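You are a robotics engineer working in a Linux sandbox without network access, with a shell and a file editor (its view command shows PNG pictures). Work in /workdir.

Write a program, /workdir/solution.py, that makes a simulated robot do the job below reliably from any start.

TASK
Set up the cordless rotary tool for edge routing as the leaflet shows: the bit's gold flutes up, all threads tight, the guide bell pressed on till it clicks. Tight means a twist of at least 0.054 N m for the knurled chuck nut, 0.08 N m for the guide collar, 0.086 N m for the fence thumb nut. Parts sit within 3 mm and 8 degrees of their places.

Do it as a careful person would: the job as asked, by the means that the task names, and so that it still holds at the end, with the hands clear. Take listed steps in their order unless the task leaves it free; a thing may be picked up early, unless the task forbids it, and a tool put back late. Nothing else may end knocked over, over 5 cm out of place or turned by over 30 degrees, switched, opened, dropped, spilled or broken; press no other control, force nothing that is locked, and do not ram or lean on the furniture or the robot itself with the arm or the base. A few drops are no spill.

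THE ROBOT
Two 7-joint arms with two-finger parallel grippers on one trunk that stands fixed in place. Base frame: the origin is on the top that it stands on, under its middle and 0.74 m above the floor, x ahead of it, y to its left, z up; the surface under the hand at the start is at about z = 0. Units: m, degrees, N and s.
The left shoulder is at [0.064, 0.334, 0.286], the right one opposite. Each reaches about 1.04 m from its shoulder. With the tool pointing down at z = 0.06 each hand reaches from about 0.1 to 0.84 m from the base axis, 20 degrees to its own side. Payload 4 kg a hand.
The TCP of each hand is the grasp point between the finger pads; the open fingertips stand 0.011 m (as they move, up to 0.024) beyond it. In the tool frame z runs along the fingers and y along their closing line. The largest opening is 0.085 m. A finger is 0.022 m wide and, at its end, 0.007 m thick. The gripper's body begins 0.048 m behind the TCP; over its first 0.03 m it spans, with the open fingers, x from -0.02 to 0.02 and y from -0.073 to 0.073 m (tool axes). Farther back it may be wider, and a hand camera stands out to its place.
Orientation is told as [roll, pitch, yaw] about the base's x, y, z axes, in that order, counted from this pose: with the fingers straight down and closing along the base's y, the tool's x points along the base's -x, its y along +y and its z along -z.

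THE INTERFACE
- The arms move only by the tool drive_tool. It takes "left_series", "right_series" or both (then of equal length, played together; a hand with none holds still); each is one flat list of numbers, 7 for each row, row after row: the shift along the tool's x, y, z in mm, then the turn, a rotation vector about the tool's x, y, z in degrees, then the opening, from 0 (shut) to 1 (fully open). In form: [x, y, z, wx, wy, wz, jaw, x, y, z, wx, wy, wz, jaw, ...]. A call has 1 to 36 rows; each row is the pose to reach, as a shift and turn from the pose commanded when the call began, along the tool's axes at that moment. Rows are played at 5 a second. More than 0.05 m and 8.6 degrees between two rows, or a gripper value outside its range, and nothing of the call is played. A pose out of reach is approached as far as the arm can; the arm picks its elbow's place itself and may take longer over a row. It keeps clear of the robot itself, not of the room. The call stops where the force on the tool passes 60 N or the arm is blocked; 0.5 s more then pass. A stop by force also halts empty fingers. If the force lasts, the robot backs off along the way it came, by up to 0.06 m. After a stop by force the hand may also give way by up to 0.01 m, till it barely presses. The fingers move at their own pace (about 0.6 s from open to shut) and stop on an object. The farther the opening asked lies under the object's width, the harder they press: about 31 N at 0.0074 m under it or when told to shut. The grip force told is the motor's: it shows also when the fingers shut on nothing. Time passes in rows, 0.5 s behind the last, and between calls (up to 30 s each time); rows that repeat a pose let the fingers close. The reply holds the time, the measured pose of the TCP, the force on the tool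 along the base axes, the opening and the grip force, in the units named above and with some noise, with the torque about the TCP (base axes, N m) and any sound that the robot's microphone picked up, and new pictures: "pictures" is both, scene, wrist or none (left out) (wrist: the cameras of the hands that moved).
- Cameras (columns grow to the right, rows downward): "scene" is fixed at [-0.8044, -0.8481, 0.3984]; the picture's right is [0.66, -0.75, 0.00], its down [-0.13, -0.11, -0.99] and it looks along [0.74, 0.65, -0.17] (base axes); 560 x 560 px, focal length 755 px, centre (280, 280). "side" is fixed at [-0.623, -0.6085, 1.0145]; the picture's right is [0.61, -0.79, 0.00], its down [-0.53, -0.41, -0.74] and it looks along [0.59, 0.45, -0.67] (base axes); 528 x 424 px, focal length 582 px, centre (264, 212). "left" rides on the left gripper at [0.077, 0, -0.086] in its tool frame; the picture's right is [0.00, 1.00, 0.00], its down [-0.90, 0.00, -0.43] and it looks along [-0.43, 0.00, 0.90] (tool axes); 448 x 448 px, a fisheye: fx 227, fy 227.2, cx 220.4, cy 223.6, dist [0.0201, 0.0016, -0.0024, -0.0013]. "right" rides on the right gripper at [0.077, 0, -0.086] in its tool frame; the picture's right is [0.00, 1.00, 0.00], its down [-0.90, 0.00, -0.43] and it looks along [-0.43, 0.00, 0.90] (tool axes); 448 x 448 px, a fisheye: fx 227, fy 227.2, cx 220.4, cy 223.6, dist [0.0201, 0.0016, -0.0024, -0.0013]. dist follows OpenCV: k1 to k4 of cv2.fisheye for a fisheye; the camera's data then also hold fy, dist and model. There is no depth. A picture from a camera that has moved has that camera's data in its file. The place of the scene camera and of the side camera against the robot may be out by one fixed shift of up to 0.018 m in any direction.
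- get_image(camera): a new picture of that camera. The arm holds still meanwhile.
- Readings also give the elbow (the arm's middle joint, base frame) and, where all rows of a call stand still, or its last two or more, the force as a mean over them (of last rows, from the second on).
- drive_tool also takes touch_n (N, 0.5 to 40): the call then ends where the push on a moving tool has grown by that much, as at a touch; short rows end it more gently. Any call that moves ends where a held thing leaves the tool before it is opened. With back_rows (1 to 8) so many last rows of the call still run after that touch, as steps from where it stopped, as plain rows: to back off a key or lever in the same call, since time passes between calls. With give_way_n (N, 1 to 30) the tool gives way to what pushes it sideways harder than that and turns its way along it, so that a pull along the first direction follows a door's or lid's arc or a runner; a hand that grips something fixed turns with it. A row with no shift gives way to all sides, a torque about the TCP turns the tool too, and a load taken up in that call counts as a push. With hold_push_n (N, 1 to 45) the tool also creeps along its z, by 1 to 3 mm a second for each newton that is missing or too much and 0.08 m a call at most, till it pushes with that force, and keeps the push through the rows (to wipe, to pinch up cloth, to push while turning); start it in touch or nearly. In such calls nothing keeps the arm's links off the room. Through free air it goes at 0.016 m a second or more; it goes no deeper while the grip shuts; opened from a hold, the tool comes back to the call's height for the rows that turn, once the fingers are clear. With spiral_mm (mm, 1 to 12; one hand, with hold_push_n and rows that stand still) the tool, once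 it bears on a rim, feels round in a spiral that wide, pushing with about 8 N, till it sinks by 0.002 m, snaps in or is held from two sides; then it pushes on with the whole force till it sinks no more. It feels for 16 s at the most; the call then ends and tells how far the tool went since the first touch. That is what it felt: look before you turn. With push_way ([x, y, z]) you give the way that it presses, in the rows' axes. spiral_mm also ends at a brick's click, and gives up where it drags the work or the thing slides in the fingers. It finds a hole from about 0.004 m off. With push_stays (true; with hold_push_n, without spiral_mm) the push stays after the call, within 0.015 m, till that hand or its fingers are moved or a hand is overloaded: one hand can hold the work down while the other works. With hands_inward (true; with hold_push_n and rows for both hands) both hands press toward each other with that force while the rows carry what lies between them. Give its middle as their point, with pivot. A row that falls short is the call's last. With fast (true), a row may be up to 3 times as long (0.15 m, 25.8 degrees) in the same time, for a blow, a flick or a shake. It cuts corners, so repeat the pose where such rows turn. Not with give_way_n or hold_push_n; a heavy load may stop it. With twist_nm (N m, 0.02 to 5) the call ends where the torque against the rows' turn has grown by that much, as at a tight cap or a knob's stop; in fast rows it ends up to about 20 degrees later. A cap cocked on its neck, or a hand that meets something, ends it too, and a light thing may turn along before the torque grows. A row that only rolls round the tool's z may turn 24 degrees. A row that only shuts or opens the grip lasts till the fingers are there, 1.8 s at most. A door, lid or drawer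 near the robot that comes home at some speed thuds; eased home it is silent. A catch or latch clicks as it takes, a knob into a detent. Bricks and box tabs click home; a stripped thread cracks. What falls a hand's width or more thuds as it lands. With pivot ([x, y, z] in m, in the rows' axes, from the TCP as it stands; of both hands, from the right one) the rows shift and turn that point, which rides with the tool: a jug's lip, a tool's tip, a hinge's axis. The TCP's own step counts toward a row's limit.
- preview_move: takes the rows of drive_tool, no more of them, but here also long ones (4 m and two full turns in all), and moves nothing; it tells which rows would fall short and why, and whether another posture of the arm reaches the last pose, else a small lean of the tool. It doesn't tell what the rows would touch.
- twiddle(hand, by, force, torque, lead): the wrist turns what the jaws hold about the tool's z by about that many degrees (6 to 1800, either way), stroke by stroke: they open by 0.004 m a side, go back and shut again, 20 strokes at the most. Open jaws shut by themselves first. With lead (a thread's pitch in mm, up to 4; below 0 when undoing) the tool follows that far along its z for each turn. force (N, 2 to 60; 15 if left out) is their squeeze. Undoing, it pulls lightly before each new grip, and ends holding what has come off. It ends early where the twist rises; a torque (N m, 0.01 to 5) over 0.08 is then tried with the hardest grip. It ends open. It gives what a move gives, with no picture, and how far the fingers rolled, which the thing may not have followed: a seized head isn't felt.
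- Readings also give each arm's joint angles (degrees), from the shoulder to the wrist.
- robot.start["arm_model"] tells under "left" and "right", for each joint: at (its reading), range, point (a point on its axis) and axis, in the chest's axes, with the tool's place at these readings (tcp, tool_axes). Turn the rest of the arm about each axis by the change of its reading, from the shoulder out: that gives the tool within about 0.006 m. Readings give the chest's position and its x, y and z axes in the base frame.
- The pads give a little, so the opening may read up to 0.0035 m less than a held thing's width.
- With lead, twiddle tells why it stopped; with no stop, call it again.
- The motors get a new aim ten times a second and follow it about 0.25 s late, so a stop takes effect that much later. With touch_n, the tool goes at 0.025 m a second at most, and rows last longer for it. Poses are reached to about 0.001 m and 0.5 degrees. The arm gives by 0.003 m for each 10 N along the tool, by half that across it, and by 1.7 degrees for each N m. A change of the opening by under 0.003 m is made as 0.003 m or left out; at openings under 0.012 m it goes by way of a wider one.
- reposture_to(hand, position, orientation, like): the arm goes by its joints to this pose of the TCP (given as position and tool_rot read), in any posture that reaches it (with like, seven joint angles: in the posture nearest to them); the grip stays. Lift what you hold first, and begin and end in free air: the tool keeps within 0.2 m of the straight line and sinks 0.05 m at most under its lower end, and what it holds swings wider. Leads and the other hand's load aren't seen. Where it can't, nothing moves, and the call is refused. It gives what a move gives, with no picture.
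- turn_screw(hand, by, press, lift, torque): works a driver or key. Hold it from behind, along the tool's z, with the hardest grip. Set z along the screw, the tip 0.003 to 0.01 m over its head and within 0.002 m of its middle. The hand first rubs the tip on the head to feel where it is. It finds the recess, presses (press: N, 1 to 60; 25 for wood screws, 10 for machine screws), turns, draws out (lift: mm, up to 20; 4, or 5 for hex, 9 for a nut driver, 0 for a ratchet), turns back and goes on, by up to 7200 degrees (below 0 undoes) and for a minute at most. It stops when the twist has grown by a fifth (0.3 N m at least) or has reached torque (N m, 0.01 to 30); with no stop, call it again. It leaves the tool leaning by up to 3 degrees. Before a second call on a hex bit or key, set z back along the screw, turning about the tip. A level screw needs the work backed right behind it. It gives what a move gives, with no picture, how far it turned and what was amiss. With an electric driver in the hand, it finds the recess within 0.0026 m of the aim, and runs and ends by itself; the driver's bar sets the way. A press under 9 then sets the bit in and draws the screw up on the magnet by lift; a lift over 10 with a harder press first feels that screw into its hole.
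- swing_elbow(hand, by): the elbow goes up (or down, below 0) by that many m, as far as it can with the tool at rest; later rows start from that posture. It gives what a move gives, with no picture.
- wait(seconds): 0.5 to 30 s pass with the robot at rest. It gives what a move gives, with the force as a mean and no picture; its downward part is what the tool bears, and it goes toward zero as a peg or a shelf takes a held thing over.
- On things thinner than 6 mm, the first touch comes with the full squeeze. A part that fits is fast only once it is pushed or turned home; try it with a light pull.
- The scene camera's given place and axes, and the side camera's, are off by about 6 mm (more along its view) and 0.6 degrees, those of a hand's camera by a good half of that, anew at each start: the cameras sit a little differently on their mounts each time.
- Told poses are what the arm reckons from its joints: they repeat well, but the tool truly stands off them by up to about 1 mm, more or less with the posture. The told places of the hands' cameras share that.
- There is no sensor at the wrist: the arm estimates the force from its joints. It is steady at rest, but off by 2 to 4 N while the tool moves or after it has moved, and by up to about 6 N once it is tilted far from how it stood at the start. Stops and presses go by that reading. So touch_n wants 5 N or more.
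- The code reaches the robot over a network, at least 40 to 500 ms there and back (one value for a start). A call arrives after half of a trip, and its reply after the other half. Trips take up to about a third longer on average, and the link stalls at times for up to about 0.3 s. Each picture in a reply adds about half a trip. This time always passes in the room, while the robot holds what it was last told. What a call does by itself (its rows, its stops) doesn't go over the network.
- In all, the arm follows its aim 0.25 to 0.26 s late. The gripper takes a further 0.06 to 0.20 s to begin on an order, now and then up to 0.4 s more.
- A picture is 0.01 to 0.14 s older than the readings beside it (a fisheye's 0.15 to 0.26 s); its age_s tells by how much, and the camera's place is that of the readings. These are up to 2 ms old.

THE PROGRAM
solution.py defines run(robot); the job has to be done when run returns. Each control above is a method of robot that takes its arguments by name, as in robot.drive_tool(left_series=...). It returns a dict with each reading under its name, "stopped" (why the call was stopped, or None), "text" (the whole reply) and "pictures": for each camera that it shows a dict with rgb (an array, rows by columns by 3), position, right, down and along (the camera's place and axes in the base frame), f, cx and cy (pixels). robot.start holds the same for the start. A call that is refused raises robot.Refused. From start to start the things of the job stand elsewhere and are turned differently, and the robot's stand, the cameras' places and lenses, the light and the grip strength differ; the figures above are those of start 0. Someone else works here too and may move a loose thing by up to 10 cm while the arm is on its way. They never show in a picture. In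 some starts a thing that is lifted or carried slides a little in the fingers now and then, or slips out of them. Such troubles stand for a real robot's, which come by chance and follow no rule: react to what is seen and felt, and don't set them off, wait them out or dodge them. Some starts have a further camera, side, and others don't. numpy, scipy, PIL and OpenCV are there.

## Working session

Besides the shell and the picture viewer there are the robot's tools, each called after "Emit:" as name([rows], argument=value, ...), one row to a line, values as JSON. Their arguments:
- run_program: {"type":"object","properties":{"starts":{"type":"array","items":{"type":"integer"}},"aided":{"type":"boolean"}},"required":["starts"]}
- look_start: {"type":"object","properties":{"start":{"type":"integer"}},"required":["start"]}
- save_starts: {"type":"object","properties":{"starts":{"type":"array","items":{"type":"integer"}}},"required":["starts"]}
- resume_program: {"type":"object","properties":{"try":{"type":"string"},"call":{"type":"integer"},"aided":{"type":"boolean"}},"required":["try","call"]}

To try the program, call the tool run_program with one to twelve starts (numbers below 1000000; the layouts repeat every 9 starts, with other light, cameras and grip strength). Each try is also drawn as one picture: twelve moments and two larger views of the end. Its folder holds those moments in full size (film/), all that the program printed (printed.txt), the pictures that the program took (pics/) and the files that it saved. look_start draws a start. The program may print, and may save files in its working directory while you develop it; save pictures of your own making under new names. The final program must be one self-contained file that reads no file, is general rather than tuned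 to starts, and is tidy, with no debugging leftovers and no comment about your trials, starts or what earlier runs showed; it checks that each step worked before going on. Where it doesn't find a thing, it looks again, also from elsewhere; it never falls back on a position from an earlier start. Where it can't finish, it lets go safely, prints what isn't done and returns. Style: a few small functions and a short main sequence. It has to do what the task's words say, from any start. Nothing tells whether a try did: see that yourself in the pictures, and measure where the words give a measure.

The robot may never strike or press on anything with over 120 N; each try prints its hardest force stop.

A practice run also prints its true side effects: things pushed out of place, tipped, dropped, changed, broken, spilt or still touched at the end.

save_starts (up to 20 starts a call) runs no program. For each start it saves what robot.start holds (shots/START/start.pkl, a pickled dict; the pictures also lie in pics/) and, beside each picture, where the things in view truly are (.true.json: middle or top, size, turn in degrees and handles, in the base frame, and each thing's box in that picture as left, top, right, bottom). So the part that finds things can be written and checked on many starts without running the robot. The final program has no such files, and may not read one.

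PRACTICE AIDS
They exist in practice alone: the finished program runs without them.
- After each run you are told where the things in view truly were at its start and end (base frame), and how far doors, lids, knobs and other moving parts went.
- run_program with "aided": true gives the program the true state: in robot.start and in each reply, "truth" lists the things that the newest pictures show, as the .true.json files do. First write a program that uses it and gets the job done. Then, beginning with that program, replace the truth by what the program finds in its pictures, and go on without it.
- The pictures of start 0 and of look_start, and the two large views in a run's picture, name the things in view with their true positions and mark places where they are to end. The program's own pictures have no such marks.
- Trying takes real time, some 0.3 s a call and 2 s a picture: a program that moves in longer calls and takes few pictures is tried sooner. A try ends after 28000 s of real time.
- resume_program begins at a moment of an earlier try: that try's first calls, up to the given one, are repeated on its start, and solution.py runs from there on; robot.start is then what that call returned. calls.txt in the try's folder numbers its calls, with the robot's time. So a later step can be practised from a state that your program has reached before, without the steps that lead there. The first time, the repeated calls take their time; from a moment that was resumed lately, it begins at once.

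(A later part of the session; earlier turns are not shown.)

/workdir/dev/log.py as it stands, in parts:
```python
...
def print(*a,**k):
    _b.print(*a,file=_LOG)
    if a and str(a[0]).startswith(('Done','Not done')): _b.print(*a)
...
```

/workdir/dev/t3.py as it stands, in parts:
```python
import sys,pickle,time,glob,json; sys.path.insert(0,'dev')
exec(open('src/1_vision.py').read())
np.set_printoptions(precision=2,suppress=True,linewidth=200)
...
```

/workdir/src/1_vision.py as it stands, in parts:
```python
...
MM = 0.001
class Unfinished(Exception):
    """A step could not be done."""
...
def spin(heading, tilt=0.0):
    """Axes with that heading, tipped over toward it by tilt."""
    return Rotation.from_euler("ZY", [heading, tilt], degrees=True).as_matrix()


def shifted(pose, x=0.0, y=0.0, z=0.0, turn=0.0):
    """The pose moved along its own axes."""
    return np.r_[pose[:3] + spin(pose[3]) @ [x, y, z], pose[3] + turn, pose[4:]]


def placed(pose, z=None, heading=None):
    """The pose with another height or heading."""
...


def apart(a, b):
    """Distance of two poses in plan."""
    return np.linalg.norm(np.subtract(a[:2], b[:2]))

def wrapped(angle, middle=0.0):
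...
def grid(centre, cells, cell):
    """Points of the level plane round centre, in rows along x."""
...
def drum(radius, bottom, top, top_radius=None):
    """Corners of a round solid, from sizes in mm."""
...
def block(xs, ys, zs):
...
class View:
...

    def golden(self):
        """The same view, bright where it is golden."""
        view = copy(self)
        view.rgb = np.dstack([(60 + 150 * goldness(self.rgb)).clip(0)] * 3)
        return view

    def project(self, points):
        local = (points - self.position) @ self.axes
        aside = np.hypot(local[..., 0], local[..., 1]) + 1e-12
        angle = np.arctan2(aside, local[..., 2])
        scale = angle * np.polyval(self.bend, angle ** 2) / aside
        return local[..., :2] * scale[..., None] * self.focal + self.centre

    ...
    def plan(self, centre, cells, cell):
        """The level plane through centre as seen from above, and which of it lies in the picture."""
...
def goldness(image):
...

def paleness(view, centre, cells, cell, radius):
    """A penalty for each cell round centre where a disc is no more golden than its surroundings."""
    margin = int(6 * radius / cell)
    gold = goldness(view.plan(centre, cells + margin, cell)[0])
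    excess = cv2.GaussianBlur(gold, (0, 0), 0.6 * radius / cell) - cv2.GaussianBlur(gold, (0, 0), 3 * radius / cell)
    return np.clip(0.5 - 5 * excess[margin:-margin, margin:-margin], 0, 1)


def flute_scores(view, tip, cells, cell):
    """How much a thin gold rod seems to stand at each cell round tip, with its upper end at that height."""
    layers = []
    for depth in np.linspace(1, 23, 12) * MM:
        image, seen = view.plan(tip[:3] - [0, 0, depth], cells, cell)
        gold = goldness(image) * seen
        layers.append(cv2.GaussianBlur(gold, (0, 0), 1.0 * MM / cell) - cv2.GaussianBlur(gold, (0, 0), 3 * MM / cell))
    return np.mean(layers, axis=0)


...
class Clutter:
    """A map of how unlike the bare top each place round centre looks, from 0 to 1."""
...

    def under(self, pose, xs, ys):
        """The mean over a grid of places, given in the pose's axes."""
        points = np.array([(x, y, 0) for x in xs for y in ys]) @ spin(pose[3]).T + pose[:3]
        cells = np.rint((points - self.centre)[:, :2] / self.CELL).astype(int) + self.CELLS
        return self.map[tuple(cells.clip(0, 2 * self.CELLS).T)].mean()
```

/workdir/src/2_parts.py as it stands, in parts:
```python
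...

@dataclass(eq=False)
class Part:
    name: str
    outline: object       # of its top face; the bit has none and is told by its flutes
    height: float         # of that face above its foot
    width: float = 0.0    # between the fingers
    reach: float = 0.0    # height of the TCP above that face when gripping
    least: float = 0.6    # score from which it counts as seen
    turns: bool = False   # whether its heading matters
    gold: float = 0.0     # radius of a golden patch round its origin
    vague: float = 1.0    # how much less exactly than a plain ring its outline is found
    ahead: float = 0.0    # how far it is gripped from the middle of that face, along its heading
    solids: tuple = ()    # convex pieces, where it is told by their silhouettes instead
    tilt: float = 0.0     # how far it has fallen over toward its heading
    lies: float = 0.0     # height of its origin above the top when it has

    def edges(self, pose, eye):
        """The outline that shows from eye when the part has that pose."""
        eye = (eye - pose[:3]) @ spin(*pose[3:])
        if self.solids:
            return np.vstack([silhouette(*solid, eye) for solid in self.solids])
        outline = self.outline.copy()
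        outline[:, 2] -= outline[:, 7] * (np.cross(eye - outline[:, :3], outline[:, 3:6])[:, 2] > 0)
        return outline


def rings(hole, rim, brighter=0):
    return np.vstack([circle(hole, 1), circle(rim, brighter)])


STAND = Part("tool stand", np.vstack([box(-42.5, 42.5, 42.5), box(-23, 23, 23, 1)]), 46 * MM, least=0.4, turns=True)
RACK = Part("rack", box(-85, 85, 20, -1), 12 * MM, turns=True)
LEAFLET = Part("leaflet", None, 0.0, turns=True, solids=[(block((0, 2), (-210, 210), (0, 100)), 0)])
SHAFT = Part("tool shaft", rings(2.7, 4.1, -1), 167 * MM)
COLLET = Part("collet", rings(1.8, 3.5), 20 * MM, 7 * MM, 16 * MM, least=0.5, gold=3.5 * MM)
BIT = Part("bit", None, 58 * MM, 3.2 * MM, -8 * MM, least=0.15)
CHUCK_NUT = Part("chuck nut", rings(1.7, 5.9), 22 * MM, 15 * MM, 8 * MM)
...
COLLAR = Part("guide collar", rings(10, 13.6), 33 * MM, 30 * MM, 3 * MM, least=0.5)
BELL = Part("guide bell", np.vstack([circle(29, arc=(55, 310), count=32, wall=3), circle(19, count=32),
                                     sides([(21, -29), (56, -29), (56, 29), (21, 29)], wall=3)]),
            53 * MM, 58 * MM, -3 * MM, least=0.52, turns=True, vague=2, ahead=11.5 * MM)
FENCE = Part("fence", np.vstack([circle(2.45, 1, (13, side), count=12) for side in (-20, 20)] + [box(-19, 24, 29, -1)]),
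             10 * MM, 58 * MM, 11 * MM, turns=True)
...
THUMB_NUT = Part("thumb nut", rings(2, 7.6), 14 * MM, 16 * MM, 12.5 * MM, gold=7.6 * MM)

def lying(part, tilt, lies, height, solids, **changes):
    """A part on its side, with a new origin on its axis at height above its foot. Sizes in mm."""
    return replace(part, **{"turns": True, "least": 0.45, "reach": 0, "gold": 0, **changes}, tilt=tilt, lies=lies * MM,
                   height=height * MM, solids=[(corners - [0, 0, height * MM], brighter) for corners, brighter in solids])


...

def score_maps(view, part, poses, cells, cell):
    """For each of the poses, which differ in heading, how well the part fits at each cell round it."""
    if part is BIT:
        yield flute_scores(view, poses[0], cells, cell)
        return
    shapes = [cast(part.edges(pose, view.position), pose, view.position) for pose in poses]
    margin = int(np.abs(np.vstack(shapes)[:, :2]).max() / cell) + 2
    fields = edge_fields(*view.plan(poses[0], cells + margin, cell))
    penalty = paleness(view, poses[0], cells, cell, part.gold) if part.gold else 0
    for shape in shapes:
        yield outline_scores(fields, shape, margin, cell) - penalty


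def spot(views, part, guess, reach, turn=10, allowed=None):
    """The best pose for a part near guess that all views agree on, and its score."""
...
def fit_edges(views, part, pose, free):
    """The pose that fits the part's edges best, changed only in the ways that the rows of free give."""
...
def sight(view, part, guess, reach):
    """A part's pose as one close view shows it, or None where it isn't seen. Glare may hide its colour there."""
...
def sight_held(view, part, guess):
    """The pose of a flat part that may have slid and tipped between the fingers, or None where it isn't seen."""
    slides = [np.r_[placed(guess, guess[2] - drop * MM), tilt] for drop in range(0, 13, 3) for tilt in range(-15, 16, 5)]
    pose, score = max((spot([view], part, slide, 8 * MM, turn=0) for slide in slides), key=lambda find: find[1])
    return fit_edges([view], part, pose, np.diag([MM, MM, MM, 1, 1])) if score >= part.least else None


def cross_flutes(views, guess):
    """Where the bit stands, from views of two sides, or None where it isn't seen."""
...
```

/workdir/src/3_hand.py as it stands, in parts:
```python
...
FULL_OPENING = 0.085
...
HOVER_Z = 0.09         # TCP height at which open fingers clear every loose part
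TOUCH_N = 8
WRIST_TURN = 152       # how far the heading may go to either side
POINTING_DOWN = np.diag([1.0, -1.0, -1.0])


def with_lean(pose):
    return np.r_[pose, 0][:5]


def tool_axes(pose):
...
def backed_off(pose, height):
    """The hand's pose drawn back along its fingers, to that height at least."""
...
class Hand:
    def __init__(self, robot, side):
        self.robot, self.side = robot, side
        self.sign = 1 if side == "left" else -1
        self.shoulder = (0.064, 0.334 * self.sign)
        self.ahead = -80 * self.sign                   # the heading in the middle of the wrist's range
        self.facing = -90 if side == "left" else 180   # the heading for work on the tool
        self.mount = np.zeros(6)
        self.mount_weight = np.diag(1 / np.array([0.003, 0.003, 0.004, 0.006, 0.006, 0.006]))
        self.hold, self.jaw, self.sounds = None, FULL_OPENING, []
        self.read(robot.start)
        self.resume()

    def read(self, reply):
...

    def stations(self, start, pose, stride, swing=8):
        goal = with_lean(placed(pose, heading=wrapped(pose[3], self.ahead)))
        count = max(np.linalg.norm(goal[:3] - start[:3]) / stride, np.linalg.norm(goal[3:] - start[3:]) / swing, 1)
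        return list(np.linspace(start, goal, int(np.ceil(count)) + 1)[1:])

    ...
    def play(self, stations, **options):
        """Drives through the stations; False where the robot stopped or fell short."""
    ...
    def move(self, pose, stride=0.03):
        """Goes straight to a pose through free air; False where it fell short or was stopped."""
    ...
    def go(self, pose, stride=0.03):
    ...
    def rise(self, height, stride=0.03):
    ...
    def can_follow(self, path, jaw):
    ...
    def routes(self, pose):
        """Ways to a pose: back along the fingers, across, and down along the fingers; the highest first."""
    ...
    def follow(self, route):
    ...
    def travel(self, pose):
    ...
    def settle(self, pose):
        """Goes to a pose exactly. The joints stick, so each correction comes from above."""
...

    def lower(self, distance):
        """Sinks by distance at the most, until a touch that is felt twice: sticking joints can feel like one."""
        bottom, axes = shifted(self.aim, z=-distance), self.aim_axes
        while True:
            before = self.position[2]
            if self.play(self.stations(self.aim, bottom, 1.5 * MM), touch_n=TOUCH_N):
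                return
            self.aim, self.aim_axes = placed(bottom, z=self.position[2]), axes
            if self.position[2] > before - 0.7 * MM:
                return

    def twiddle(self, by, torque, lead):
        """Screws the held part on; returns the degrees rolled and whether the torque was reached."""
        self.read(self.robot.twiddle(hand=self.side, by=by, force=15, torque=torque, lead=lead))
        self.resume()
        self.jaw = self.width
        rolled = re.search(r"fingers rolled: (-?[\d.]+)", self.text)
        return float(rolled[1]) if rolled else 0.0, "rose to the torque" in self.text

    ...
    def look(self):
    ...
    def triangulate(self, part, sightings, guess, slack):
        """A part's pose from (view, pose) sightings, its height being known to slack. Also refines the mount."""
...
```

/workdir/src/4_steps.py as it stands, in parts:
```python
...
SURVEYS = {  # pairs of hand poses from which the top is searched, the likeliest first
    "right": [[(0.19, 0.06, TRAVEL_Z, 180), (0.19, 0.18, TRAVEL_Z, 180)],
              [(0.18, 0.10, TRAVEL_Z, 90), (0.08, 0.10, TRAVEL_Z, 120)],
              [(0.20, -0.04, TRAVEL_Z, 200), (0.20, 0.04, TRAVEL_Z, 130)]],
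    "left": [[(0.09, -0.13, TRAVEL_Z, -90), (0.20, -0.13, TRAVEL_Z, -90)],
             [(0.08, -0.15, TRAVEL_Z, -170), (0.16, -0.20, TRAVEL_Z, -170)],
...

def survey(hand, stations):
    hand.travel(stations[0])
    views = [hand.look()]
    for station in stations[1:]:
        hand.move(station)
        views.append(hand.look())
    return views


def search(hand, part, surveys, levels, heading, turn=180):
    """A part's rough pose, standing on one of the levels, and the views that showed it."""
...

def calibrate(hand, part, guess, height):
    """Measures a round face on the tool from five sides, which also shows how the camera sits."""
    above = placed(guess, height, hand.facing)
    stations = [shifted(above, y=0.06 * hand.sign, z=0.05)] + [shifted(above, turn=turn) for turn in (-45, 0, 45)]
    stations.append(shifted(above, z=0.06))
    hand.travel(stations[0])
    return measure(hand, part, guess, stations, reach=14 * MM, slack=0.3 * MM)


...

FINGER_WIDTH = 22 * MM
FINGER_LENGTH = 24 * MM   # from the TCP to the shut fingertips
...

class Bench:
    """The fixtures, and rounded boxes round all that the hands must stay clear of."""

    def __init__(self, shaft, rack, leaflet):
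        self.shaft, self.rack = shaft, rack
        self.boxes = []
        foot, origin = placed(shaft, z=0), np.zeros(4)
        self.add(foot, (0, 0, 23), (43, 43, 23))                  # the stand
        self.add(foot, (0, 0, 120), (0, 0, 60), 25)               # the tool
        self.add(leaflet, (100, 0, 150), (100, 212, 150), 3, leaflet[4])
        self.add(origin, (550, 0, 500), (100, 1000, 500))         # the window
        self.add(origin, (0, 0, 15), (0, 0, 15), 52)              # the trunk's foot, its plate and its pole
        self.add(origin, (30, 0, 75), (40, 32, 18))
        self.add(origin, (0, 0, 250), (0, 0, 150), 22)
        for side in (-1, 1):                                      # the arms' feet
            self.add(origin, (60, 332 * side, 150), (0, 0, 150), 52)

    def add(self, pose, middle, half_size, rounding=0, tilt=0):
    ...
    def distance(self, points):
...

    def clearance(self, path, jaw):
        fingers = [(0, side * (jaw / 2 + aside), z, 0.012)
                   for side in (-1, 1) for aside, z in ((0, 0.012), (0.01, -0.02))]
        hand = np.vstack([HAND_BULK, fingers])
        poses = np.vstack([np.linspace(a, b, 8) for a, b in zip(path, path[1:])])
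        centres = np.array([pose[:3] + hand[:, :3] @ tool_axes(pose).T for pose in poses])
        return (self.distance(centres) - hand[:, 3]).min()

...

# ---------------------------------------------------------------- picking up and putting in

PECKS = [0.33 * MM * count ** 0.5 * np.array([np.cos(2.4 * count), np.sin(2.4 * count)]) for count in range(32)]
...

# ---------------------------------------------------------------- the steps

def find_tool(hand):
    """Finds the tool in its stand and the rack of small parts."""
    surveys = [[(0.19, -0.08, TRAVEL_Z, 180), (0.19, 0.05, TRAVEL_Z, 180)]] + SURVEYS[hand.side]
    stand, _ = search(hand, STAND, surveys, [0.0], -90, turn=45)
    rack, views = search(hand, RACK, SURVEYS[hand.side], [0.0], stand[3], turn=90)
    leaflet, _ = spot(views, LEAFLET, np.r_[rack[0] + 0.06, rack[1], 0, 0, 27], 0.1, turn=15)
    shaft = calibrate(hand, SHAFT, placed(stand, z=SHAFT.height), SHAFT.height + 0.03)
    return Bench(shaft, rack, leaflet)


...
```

```bash
cd /workdir && python3 - <<'E'
def sub(s,a,b,n=1):
    assert s.count(a)>=1,a
    return s.replace(a,b)
def between(s,a,b,new):
    i=s.index(a); j=s.index(b,i); return s[:i]+new+s[j:]
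p='src/1_vision.py'; s=open(p).read()
s=between(s,'    def golden(self):','    def project(','''    def toned(self, tone):
        """The same view, bright where it has that tone."""
        view = copy(self)
        view.rgb = np.dstack([(60 + 150 * tone(self.rgb)).clip(0)] * 3)
        return view

''')
s=between(s,'def paleness(','def flute_scores(','''def darkness(image):
    return np.log(263 / (image.mean(2) + 8)) / 3


def excess(tones, inner, outer):
    """How much each spot's tone exceeds that of its surroundings; sizes in cells."""
    return cv2.GaussianBlur(tones, (0, 0), inner) - cv2.GaussianBlur(tones, (0, 0), outer)


def paleness(view, centre, cells, cell, radius):
    """A penalty for each cell round centre where a disc is no more golden than its surroundings."""
    margin = int(6 * radius / cell)
    gold = excess(goldness(view.plan(centre, cells + margin, cell)[0]), 0.6 * radius / cell, 3 * radius / cell)
    return np.clip(0.5 - 5 * gold[margin:-margin, margin:-margin], 0, 1)


''')
s=sub(s,'''        gold = goldness(image) * seen
        layers.append(cv2.GaussianBlur(gold, (0, 0), 1.0 * MM / cell) - cv2.GaussianBlur(gold, (0, 0), 3 * MM / cell))
''','''        layers.append(excess(goldness(image) * seen, MM / cell, 3 * MM / cell))
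''')
s=s[:s.index('    def under(')]+'''    def under(self, pose, xs, ys=None):
        """The mean over a grid of places, given in the pose's axes."""
        offsets = np.dstack(np.meshgrid(xs, xs if ys is None else ys)).reshape(-1, 2) @ spin(pose[3])[:2, :2].T
        cells = np.rint((pose[:2] + offsets - self.centre[:2]) / self.CELL).astype(int) + self.CELLS
        return self.map[tuple(cells.clip(0, 2 * self.CELLS).T)].mean()
'''
s=sub(s,'''    return Rotation.from_euler("ZY", [heading, tilt], degrees=True).as_matrix()
''','''    (cos, cos_tilt), (sin, sin_tilt) = np.cos(np.radians([heading, tilt])), np.sin(np.radians([heading, tilt]))
    return np.array([[cos * cos_tilt, -sin, cos * sin_tilt], [sin * cos_tilt, cos, sin * sin_tilt], [-sin_tilt, 0, cos_tilt]])
''') if 0 else s
open(p,'w').write(s)

p='src/2_parts.py'; s=open(p).read()
s=sub(s,'''    lies: float = 0.0     # height of its origin above the top when it has
''','')
s=between(s,'def lying(','def score_maps(','''@dataclass(eq=False)
class Fallen(Part):
    """A part that has fallen over. Its origin is on its axis, and the TCP's place is told from there."""
    tone: object = goldness   # by which it stands out from the top
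    lies: float = 0.0         # height of its origin above the top
    aside: float = 0.0        # how far it is gripped to the left of its origin
    floor: float = 1.5 * MM   # how near to its foot the fingertips may come


def fallen(part, tilt, lies, height, solids, **changes):
    """A part on its side, from its pieces' heights above its foot, and the heights of its origin. Sizes in mm."""
    solids = [(corners - [0, 0, height * MM], brighter) for corners, brighter in solids]
    shape = Fallen(part.name, None, height * MM, part.width, least=0.55, turns=True, solids=solids, tilt=tilt)
    return replace(shape, lies=lies * MM, **changes)


def bell_on_side(side):
    """The bell lying with its plate to the left (1) or right (-1). It is gripped by its upper stud."""
    plate = np.vstack([drum(29, 50, 53), block((21, 56), (-29, 29), (50, 53))])
    solids = [(corners @ spin(90 * side).T, -1) for corners in (plate, drum(18, 17, 50, 25), drum(18, 0, 17))]
    return fallen(BELL, 78, 26, 38, solids, tone=darkness, least=0.45, width=4 * MM,
                  ahead=-32 * MM, aside=45 * MM * side, reach=24 * MM, floor=54.5 * MM)


FALLEN = {
    COLLET: [fallen(COLLET, 90, 3.3, 15, [(drum(3.5, 12, 20), -1), (drum(2.7, 0, 12), -1)])],
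    BIT: [fallen(BIT, 90, 1.6, 46, [(drum(1.6, 34, 58), -1), (drum(1.6, 0, 34), 1)], floor=23 * MM)],
    CHUCK_NUT: [fallen(CHUCK_NUT, 90, 7.3, 9, [(drum(7.5, 0, 17), -1), (drum(6.2, 17, 22), 1)], least=0.5)],
    COLLAR: [fallen(COLLAR, 90, 15.5, 19, [(drum(15, 4, 33), -1), (drum(16.5, 0, 4), -1)], tone=darkness,
                    ahead=-10 * MM, floor=6 * MM)],
    BELL: [Fallen(**{**vars(BELL), "tilt": 52}, tone=darkness, lies=47.6 * MM), bell_on_side(1), bell_on_side(-1)],
    THUMB_NUT: [fallen(THUMB_NUT, 90, 7.8, 9, [(drum(8, 4, 14), -1), (drum(4.5, 0, 4), -1)])]}


''')
s+='''

def spot_fallen(views, part, place, levels):
    """The way in which a part best seems to lie near a place, on one of the levels: shape, pose and score."""
    return max(((shape, *spot(views, shape, np.r_[place[:2], level + shape.lies, 0, shape.tilt],
                              8 * MM + part.width / 2, turn=180))
                for shape, level in product(FALLEN[part], levels)), key=lambda find: find[2])


def suspects(views, part, allowed):
    """Places where a patch of the part's tone looks like the part fallen over, the likeliest first."""
    shape, cells, size = FALLEN[part][-1], 260, 1 + 0.3 * part.width / MM
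    views = [view.toned(shape.tone) for view in views]
    centre = np.r_[np.mean([view.position[:2] for view in views], axis=0), shape.lies + 3 * MM]
    points, plans = grid(centre, cells, MM), [view.plan(centre, cells, MM) for view in views]
    patches = np.min([excess(image[..., 0], size, 3 * size) * seen for image, seen in plans], axis=0) * allowed(points)
    finds = []
    for _ in range(6):
        best = np.unravel_index(np.argmax(patches), patches.shape)
        finds.append((patches[best], spot_fallen(views, part, points[best], [3 * MM])[2], points[best]))
        patches[np.linalg.norm(points - points[best], axis=2) < 12 * MM + part.width / 2] = 0
    return [place for _, score, place in sorted(finds, key=lambda find: -find[0] * find[1]) if score > 0.4][:3]


def sight_fallen(views, part, place):
    """The shape and pose of a part that close views show fallen over near a place, or None."""
    standing = max(spot(views, part, np.r_[place[:2], level + part.height, 0], part.width, turn=180)[1]
                   for level in (0, RACK.height))
    views = [view.toned(FALLEN[part][0].tone) for view in views]
    shape, pose, score = spot_fallen(views, part, place, (0, RACK.height / 2, RACK.height))
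    if score < shape.least or standing > max(score, 0.7):
        return None
    pose = fit_edges(views, shape, pose, np.diag([MM, MM, MM, 1, 1])[:5 if part is BIT else 4])
    if pose[2] < shape.lies + 3 * MM and abs(pose[4] - shape.tilt) < 5:
        pose[[2, 4]] = shape.lies, shape.tilt
    return shape, pose
'''
s=sub(s,'''    return fit_edges([view], part, pose, np.diag([MM, MM, MM, 1, 1])) if score >= part.least else None''','''    return fit_edges([view], part, pose, np.diag([MM, MM, MM, 0, 1])[[0, 1, 2, 4]]) if score >= part.least else None''')
open(p,'w').write(s)

p='src/3_hand.py'; s=open(p).read()
s=between(s,'    def lower(','    def twiddle(','''    def ease(self, pose):
        """Goes slowly down to a pose, or until a touch that is felt twice: sticking joints can feel like one."""
        start, pose = self.aim, self.stations(self.aim, pose, 1)[-1]
        while True:
            before = self.position[2]
            if self.play(self.stations(self.aim, pose, 1.5 * MM), touch_n=TOUCH_N):
                return
            self.aim = pose + (start - pose) * (self.position[2] - pose[2]) / (start[2] - pose[2])
            self.aim_axes = tool_axes(self.aim)
            if self.position[2] > before - 0.7 * MM:
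                return

    def lower(self, distance):
        self.ease(shifted(self.aim, z=-distance))

''')
s=sub(s,'''self.shoulder = (0.064, 0.334 * self.sign)''','''self.shoulder = np.array([0.064, 0.334 * self.sign, 0.286])''')
s=sub(s,'''POINTING_DOWN = np.diag([1.0, -1.0, -1.0])
''','''POINTING_DOWN = np.diag([1.0, -1.0, -1.0])
FINGER_WIDTH = 22 * MM
FINGER_LENGTH = 24 * MM   # from the TCP to the shut fingertips
HAND_BULK = np.array([    # spheres [x, y, z, radius] round the hand behind its fingers, in the tool's axes
    (0, -48, -58, 26), (0, 48, -58, 26), (75, 0, -95, 24), (50, -25, -165, 26), (50, 25, -165, 26),
    (0, 0, -105, 42), (0, 0, -150, 46), (0, 0, -195, 46), (0, 0, -240, 46), (0, 0, -285, 46)]) * MM
''')
s=sub(s,'''    def stations(self, start''','''    def bulk(self, pose, jaw=None):
        """Spheres [x, y, z, radius] round the hand and forearm at a pose; with an opening, round the fingers too."""
        fingers = [] if jaw is None else [(0, side * (jaw / 2 + aside), z, 0.012)
                                          for side in (-1, 1) for aside, z in ((0, 0.012), (0.01, -0.02))]
        spheres = np.vstack([*fingers, HAND_BULK])
        spheres[:, :3] = pose[:3] + spheres[:, :3] @ tool_axes(pose).T
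        to_elbow = np.r_[(self.shoulder - spheres[-1, :3]) / 2 + [0, 0, 0.3], 0]
        return np.vstack([spheres, spheres[-1] + 0.25 * to_elbow])

    def can_turn_to(self, heading):
        return abs(wrapped(heading - self.ahead)) <= WRIST_TURN

    def stations(self, start''')
open(p,'w').write(s)

p='src/4_steps.py'; s=open(p).read()
s=between(s,'def survey(','def calibrate(','''def look_from(hand, stations):
    views = []
    for station in stations:
        hand.move(station)
        views.append(hand.look())
    return views


def survey(hand, stations):
    hand.travel(stations[0])
    return look_from(hand, stations)


def spot_standing(views, part, levels, heading, turn=180, allowed=None):
    """The best pose for a part that stands on one of the levels anywhere in a survey, and its score."""
    x, y, _ = np.mean([view.position for view in views], axis=0)
    return max((spot(views, part, np.r_[x, y, level + part.height, heading], 0.24, turn, allowed) for level in levels),
               key=lambda find: find[1])


def find_fixture(hand, part, surveys, heading, turn):
    """A fixture's rough pose, and the views that showed it."""
    for stations in surveys:
        views = survey(hand, stations)
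        pose, score = spot_standing(views, part, [0.0], heading, turn)
        if score >= part.least:
            return pose, views
    raise Unfinished(f"the {part.name} is nowhere to be seen")


def look_closely(hand, bench, place):
    """Two views from low over a place, with the hand on whichever side has room; none if it has no room."""
    for height, turn in product((0.1, 0.15, 0.2), (0, 45, -45, 90, -90, 135, -135, 180)):
        beside = shifted(np.r_[place[:2], height, wrapped(hand.facing + turn, hand.ahead), 0], x=-0.05)
        looks = [shifted(beside, turn=by) for by in (-35, 35)]
        route = bench.approach(hand, looks, looks[-1], FULL_OPENING)
        if route:
            hand.follow(route)
            return look_from(hand, looks)
    return []


def find_fallen(hand, bench, part, views):
    """The shape and pose of a part that has fallen over, or None."""
    for place in suspects(views, part, bench.is_open) if part in FALLEN else ():
        close = look_closely(hand, bench, place)
        found = close and sight_fallen(close, part, place)
        if found:
            return found
    return None


def find_part(hand, bench, part, attempt):
    """A loose part's shape and pose, standing or fallen, and the survey that showed it."""
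    surveys, levels = SURVEYS[hand.side], [0.0]
    if part in (COLLET, BIT, CHUCK_NUT):
        over = placed(bench.rack, 0.13)
        surveys = [[placed(shifted(over, x=x), heading=hand.facing) for x in (0.045, -0.025)]] + surveys
        levels = {COLLET: [RACK.height + MM, 0.0], BIT: [RACK.height], CHUCK_NUT: [RACK.height, 0.0]}[part]
    for stations in surveys[attempt // 2:] + surveys[:attempt // 2]:
        views = survey(hand, stations)
        allowed = bench.is_on_rack if part is BIT else bench.is_open
        pose, score = spot_standing(views, part, levels, hand.facing, allowed=allowed)
        doubtful = score < part.least + (0.15 if attempt else 0)
        found = doubtful and find_fallen(hand, bench, part, views)
        if found or score >= part.least:
            return *(found or (part, pose)), views
    raise Unfinished(f"the {part.name} is nowhere to be seen")


def measure(hand, part, guess, stations, reach=8 * MM, slack=0.7 * MM):
    """A part's exact pose, from close looks at it."""
    views = look_from(hand, stations)
    if part is BIT:
        pose = cross_flutes(views, guess)
    else:
        sightings = [(view, sight(view, part, guess, reach)) for view in views]
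        sightings = [sighting for sighting in sightings if sighting[1] is not None]
        pose = hand.triangulate(part, sightings, guess, slack) if len(sightings) >= min(2, len(views)) else None
    if pose is None:
        raise Unfinished(f"the {part.name} is not where it should be")
    return pose


''')
s=between(s,'FINGER_WIDTH = 22','class Bench:','')
s=sub(s,'''        self.boxes = []
''','''        self.boxes, self.holders = [], []
''')
s=sub(s,"self.add(origin, (0, 0, 250), (0, 0, 150), 22)","self.add(origin, (0, 0, 180), (0, 0, 90), 22)")
s=between(s,'    def clearance(','# ---------------------------------------------------------------- picking','''    def is_open(self, points):
        """Whether a loose part could be at each point: not in a fixture, nor in one of the rack's emptied holders."""
        beside = [np.linalg.norm(points[..., :2] - holder[:2], axis=-1) > 7 * MM for holder in self.holders]
        return np.all([self.distance(points) > 3 * MM, *beside], axis=0)

    def is_on_rack(self, points):
        return (np.abs((points - self.rack[:3]) @ spin(self.rack[3]))[..., :2] < (0.085, 0.02)).all(axis=-1)

    def clearance(self, hand, path, jaw=None):
        poses = np.vstack([path[-1], *(np.linspace(a, b, 10) for a, b in zip(path, path[1:]))])
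        spheres = np.vstack([hand.bulk(pose, jaw) for pose in poses])
        return (self.distance(spheres[:, :3]) - spheres[:, 3]).min()

    def approach(self, hand, path, grip, jaw):
        """A clear route to the start of a path that ends over a grip pose, or None."""
        if all(hand.can_turn_to(pose[3]) for pose in path) and self.clearance(hand, [path[-1], grip], jaw) > 4 * MM:
            for route in hand.routes(path[0]):
                if (self.clearance(hand, route[-2:] + path, hand.jaw) > 4 * MM
                        and hand.can_follow(route + path + [grip], jaw)):
                    return route
        return None


def crowding(hand, clutter, pose):
    """The most clutter under any piece of the hand that comes low enough to meet a loose part."""
    return max((clutter.under(sphere, np.linspace(-0.02, 0.02, 9))
                for sphere in hand.bulk(pose) if sphere[2] - sphere[3] < 0.075), default=0)


def tip_depth(lean):
    """How far the fingertips' lower corners reach below the TCP."""
    return FINGER_LENGTH * np.cos(np.radians(lean)) + FINGER_WIDTH / 2 * abs(np.sin(np.radians(lean)))


def tilt_along(pose, heading):
    """How far a part is tipped toward a heading."""
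    return with_lean(pose)[4] * np.cos(np.radians(heading - pose[3]))


def righting_lean(tilt):
    """The lean for gripping a tipped part, so that the hand stays off the top when it has stood it up, too."""
    return tilt / 2 - 10


def grip_pose(part, pose, heading, lean):
    """Where the hand stands to grip a part. The fingertips reach as low as the top and the part's foot let them."""
    if part.tilt:
        axes = spin(*pose[3:])
        tcp = axes @ [part.ahead, part.aside, part.reach]
        tcp[2] = max(tcp[2], tip_depth(lean) - part.lies)
        lowest = tcp @ axes[:, 2] + part.height - tip_depth(lean - tilt_along(pose, heading))
        return np.r_[pose[:3] + tcp + axes[:, 2] * max(part.floor - lowest, 0), heading, lean]
    edge = np.copysign(FINGER_WIDTH / 2, lean)
    spot_held = placed(shifted(pose, x=part.ahead, z=part.reach - FINGER_LENGTH), heading=heading)
    corner = shifted(spot_held, x=edge * np.cos(np.radians(2 * lean)))
    return np.r_[corner[:3] - tool_axes([*corner, lean]) @ [edge, 0, FINGER_LENGTH], heading, lean]


def grip_choices(hand, bench, part, pose, clutter):
    """The poses in which a part can be gripped: one that rights it, then upright before leaning; the freest first."""
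    pads = (part.width / 2 + np.arange(5, 15, 3) * MM) * [[-1], [1]]

    def cost(grip):
        room = bench.clearance(hand, [backed_off(grip, 0.12), grip], part.width + 0.01)
        return (4 * clutter.under(placed(pose, heading=grip[3]), np.arange(-12, 13, 4) * MM, pads.ravel())
                + clutter.under(grip, np.arange(50, 101, 10) * MM, np.arange(-40, 41, 10) * MM)
                + 60 * max(0.03 - room, 0) + abs(grip[3] - hand.facing) / 180)

    def headings(turns):
        turned = [wrapped(pose[3] + turn, hand.ahead) for turn in turns]
        return [heading for heading in turned
                if hand.can_turn_to(heading) and (part.turns or abs(heading - hand.facing) <= 135)]

    if part.tilt and pose[2] == part.lies:
        grips = [grip_pose(part, pose, way, righting_lean(tilt_along(pose, way))) for way in headings((0, 180))]
        yield from sorted((grip for grip in grips if crowding(hand, clutter, grip) < 0.2), key=cost)
    for leans in ((0,), (15, -15), (25, -25), (35, -35)):
        step = 15 if not part.turns else 180 if part.tilt else 90 if part is FENCE and leans[0] else 360
        ways = product(headings(range(0, 360, step)), leans)
        yield from sorted((grip_pose(part, pose, *way) for way in ways), key=cost)[:8]


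def look_choices(part, hover):
    """Poses through which the hand may come to hover over a part, looking at it."""
    if part.tilt:
        yield [hover * [1, 1, 1, 1, 0]]
    elif not hover[4]:
        for turns in ((-35, 35), (60, 0), (-60, 0)):
            yield [shifted(hover, turn=turn) for turn in turns]
    yield [hover]


def plan_grip(hand, bench, part, pose, clutter):
    """The pose for gripping a part, the poses from which the hand looks at it first, and the route there."""
    for grip in grip_choices(hand, bench, part, pose, clutter):
        hover = backed_off(grip, max(HOVER_Z, grip[2] + 0.035))
        for looks in look_choices(part, hover):
            route = bench.approach(hand, [*looks, hover], grip, part.width + 0.01)
            if route:
                return grip, looks, route
    raise Unfinished(f"the {part.name} stands where the hand cannot get at it")


''')
s=between(s,'PECKS = ','# ---------------------------------------------------------------- the steps','''PECKS = [0.33 * MM * count ** 0.5 * np.array([np.cos(2.4 * count), np.sin(2.4 * count)]) for count in range(90)]


@dataclass
class Hold:
    """A part in the hand."""
    part: Part
    origin: np.ndarray    # where it was, with the hand's heading and its tilt toward that
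    point: np.ndarray     # the part's own origin, in the tool's axes
    lean: float           # of the hand when the part is upright

    def hand_at(self, pose):
        """The hand's pose that puts the part at a pose."""
        lean = self.lean + with_lean(pose)[4]
        return np.r_[pose[:3] - tool_axes([*pose[:4], lean]) @ self.point, pose[3], lean]

    def can_stand(self):
        return -56 < self.lean < 36


def held_pose(hand):
    return np.r_[hand.position + hand.axes @ hand.hold.point, hand.aim[3]]


def hold_at(hand, part, pose, origin):
    """The hold on a part that has a pose between the fingers, which centre it."""
    x, y, z = hand.axes.T @ (pose[:3] - hand.position)
    point = np.array([x, np.copysign(part.aside, y) if part.tilt else 0, z])
    return Hold(part, origin, point, hand.aim[4] - tilt_along(pose, hand.aim[3]))


def fits_grip(hand, part):
    return 0.75 * part.width - 1.5 * MM < hand.width < part.width + 2.5 * MM


def shows_at(view, part, pose):
    """Whether a part is still at a pose. One view does not tell it for the bit, nor for a fallen part."""
    if part is BIT or part.tilt:
        return True
    seen = sight(view, part, pose, 4 * MM)
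    return seen is not None and apart(seen, pose) < 3.5 * MM


def check_hold(hand):
    """Makes sure of the held part, and allows for a flat one that has slid or tipped between the fingers."""
    part, view, pose = hand.hold.part, hand.look(), held_pose(hand)
    if hand.width < 0.4 * part.width:
        hand.hold = None
        raise Unfinished(f"the {part.name} slipped out of the fingers")
    seen = sight_held(view, part, pose) if part in (BELL, FENCE) else None
    if not (fits_grip(hand, part) and (seen is not None or shows_at(view, part, pose))):
        raise Unfinished(f"the {part.name} has slid in the fingers")
    if seen is not None and (np.linalg.norm(seen[:3] - pose[:3]) > 3.5 * MM or abs(seen[4]) > 2.5):
        hand.hold = hold_at(hand, part, seen, hand.hold.origin)


def close_on(hand, part, grip):
    """Shuts the fingers at a grip pose and returns the width that they hold."""
    hand.grip(part.width + 0.01)
    hand.settle(grip)
    hand.grip(0)
    return hand.width


def reach_round(hand, part, pose, grip):
    """Brings the open fingers down round a part and returns their pose. Round a fallen one they feel for the top."""
    hand.go(backed_off(grip, hand.aim[2]))
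    hand.grip(part.width + 0.01)
    hand.go(backed_off(grip, max(pose[2] + 0.033, grip[2] + 0.015)))
    if not shows_at(hand.look(), part, pose):
        raise Unfinished(f"the {part.name} has been moved")
    hand.ease(shifted(grip, z=-2 * MM) if part.tilt else grip)
    if hand.position[2] > grip[2] + (6 if part.tilt else 2.5) * MM:
        raise Unfinished(f"something is in the way beside the {part.name}")
    return placed(grip, z=hand.position[2]) if part.tilt else grip


def take(hand, part, pose, heading, lean):
    """Closes the fingers on a part that the hand hovers over."""
    grip = reach_round(hand, part, pose, grip_pose(part, pose, heading, lean))
    width = close_on(hand, part, grip)
    if part is COLLET:  # its short head holds best by two flats, where the grip is narrowest
        if close_on(hand, part, grip_pose(part, pose, heading + 22.5, lean)) > width:
            close_on(hand, part, grip)
    if not fits_grip(hand, part):
        hand.grip(part.width + 0.01)
        raise Unfinished(f"the fingers missed the {part.name}")
    hand.hold = hold_at(hand, part, pose, np.r_[pose[:3], hand.aim[3], tilt_along(pose, hand.aim[3])])


def carry(hand, bench, above):
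    """Carries the held part low across the top, and lifts it only beside the tool."""
    over = np.r_[above[:3], hand.aim[3:]]
    for low in np.linspace(placed(over, z=hand.aim[2]), hand.aim, 25):
        route = [low, placed(low, z=above[2]), over, placed(over, heading=above[3]), above]
        if (apart(low, bench.shaft) > 0.08 + hand.hold.part.width
                and bench.clearance(hand, [hand.aim, *route[:2]], hand.width) > 8 * MM
                and hand.can_follow(route, hand.jaw)):
            return hand.follow(route)
    hand.travel(above)


def seating_heading(hand, bench, goal):
    """The heading for seating a round part: the usual one, unless the hand leans and needs another side."""
    if not hand.hold.lean:
        return hand.facing
    paths = [[hand.hold.hand_at(placed(goal, goal[2] + rise, heading)) for rise in (0.05, 0)]
             for heading in hand.ahead + np.arange(-150, 151, 15)]
    for path in sorted(paths, key=lambda path: abs(path[0][3] - hand.facing)):
        upright = path[0] * [1, 1, 1, 1, 0]
        if bench.clearance(hand, path) > 0.015 and hand.can_follow([upright, *path], hand.jaw):
            return path[0][3]
    raise Unfinished(f"the leaning hand cannot bring the {hand.hold.part.name} to the tool")


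def seat(hand, bench, part, goal, entry):
    """Lowers the held part from entry above its goal until it rests there, feeling round where it catches."""
    goal = shifted(goal, z=hand.hold.part.height - part.height)
    if not part.turns:
        goal = placed(goal, heading=seating_heading(hand, bench, goal))
    unseen_slide = 16 * MM if part is BIT else 0
    height = entry + unseen_slide + 4 * MM
    carry(hand, bench, hand.hold.hand_at(shifted(goal, z=height + 0.012)))
    check_hold(hand)
    for x, y in np.multiply(PECKS if hand.hold.lean else PECKS[:32], 1 + part.width / 0.04):
        hand.settle(hand.hold.hand_at(shifted(goal, x, y, height)))
        hand.lower(height + 4 * MM)
        short = held_pose(hand)[2] - goal[2]
        if short < max(1.8 * MM, 0.3 * min(entry, 0.02), unseen_slide):
            return
        height = short + 3 * MM
        hand.go(shifted(hand.aim, z=3 * MM))
    raise Unfinished(f"the {part.name} will not go in")


def let_go(hand):
    hand.grip(hand.width + 0.01)
    hand.hold = None


def put_back(hand):
    """Sets the held part down where it was, however it hangs in the fingers."""
    above = hand.hold.hand_at(shifted(hand.hold.origin, z=0.03))
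    if apart(above, hand.aim) > 5 * MM:
        hand.travel(above)
    hand.settle(above)
    hand.lower(0.034)
    let_go(hand)


def free_place(hand, bench, clutter):
    """A pose on the bare top for the held part, with a clear way there and room to grip it anew.

    A fallen part stands upright there, or lies so that the next grip can right it.
    """
    hold = hand.hold
    tilt = 0 if hold.can_stand() else hold.origin[4]
    patch, steps = np.linspace(-1, 1, 11) * (hold.part.width / 2 + 0.022), np.arange(-0.2, 0.21, 0.02)
    headings = hand.ahead + np.arange(-150, 151, 20) if hold.part.tilt else [hold.origin[3]]
    choices = []
    for x, y in product(steps, steps):
        spot_at = placed(hold.origin + [x, y, 0, 0, 0], z=hold.part.lies if tilt else hold.part.height)
        if 0.29 < apart(spot_at, hand.shoulder) < 0.68 and bench.distance(spot_at[:3] + [0, 0, 0.05]) > 0.08:
            on_the_way = [clutter.under(point, patch) for point in np.linspace(hold.origin, spot_at, 12)]
            cost = 10 * on_the_way[-1] + np.hypot(x, y) * (1 + (5 if hold.part.tilt else 50) * np.mean(on_the_way))
            choices += [(cost, np.r_[spot_at[:3], heading, tilt]) for heading in headings]
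    for _, place in sorted(choices, key=lambda choice: choice[0]):
        path = [hand.aim, hold.hand_at(place)]
        if hold.part.tilt:
            lifted = placed(path[1], z=hand.aim[2])
            path[1:1] = [lifted * [1, 1, 1, 1, 0], lifted]
            if tilt:
                path.append(np.r_[path[-1][:4], righting_lean(tilt)])
            if max(crowding(hand, clutter, pose) for pose in path[3:]) > 0.15:
                continue
        if bench.clearance(hand, path, hand.width + 0.01) > 2 * MM and hand.can_follow(path[1:], hand.jaw):
            return place
    raise Unfinished(f"there is no room to set the {hold.part.name} down")


def set_aside(hand, bench, clutter):
    """Takes the held part to a free place. A standing one, held only by a corner, goes just above the top."""
    hand.go(shifted(hand.aim, z=0.06 if hand.hold.part.tilt else 5 * MM), stride=0.015)
    place = free_place(hand, bench, clutter)
    above = placed(hand.hold.hand_at(place), z=hand.aim[2])
    if hand.hold.part.tilt:
        hand.go(above * [1, 1, 1, 1, 0])
    hand.go(above, stride=0.015)
    hand.lower(held_pose(hand)[2] - place[2] + 4 * MM)
    let_go(hand)
    hand.rise(HOVER_Z + 0.02)
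    hand.go(hand.aim * [1, 1, 1, 1, 0])


def pick(hand, bench, part, attempt):
    """Finds a part and lifts it. One that has fallen or stands in a tight corner is first stood up in the open."""
    for _ in range(4):
        hand.rise(0.12)
        hand.grip(FULL_OPENING)
        shape, guess, views = find_part(hand, bench, part, attempt)
        clutter = Clutter(views, guess)
        grip, looks, route = plan_grip(hand, bench, shape, guess, clutter)
        hand.follow(route)
        pose = guess if shape.tilt else measure(hand, part, guess, looks)
        take(hand, shape, pose, grip[3] + part.turns * wrapped(pose[3] - guess[3]), grip[4])
        if shape is part and not grip[4]:
            hand.go(shifted(hand.aim, z=0.03), stride=0.005)
            return check_hold(hand)
        if part is BIT and hand.hold.can_stand():  # it cannot stand by itself
            hand.go(shifted(hand.aim, z=0.1), stride=0.015)
            return hand.go(hand.aim * [1, 1, 1, 1, 0])
        set_aside(hand, bench, clutter)
    raise Unfinished(f"the {part.name} cannot be taken upright")


def bring(hand, bench, part, goal, entry):
    """Fetches a part, seats it at its goal and lets go."""
    for attempt in range(8):
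        try:
            pick(hand, bench, part, attempt)
            seat(hand, bench, part, goal, entry)
            if hand.hold.part in (COLLET, BIT):
                bench.holders.append(hand.hold.origin)
            return let_go(hand)
        except Unfinished as trouble:
            print(f"Trying again: {trouble}.")
            if hand.hold:
                put_back(hand)
    raise Unfinished(f"the {part.name} could not be put in its place")


''')
s=sub(s,"search(hand, STAND, surveys, [0.0], -90, turn=45)","find_fixture(hand, STAND, surveys, -90, turn=45)")
s=sub(s,"search(hand, RACK, SURVEYS[hand.side], [0.0], stand[3], turn=90)","find_fixture(hand, RACK, SURVEYS[hand.side], stand[3], turn=90)")
open(p,'w').write(s)
E
dev/build.sh; python3 -m pyflakes solution.py 2>&1 | head; wc -l solution.py
```

```text
python3.13: No module named pyflakes
1246 solution.py
```

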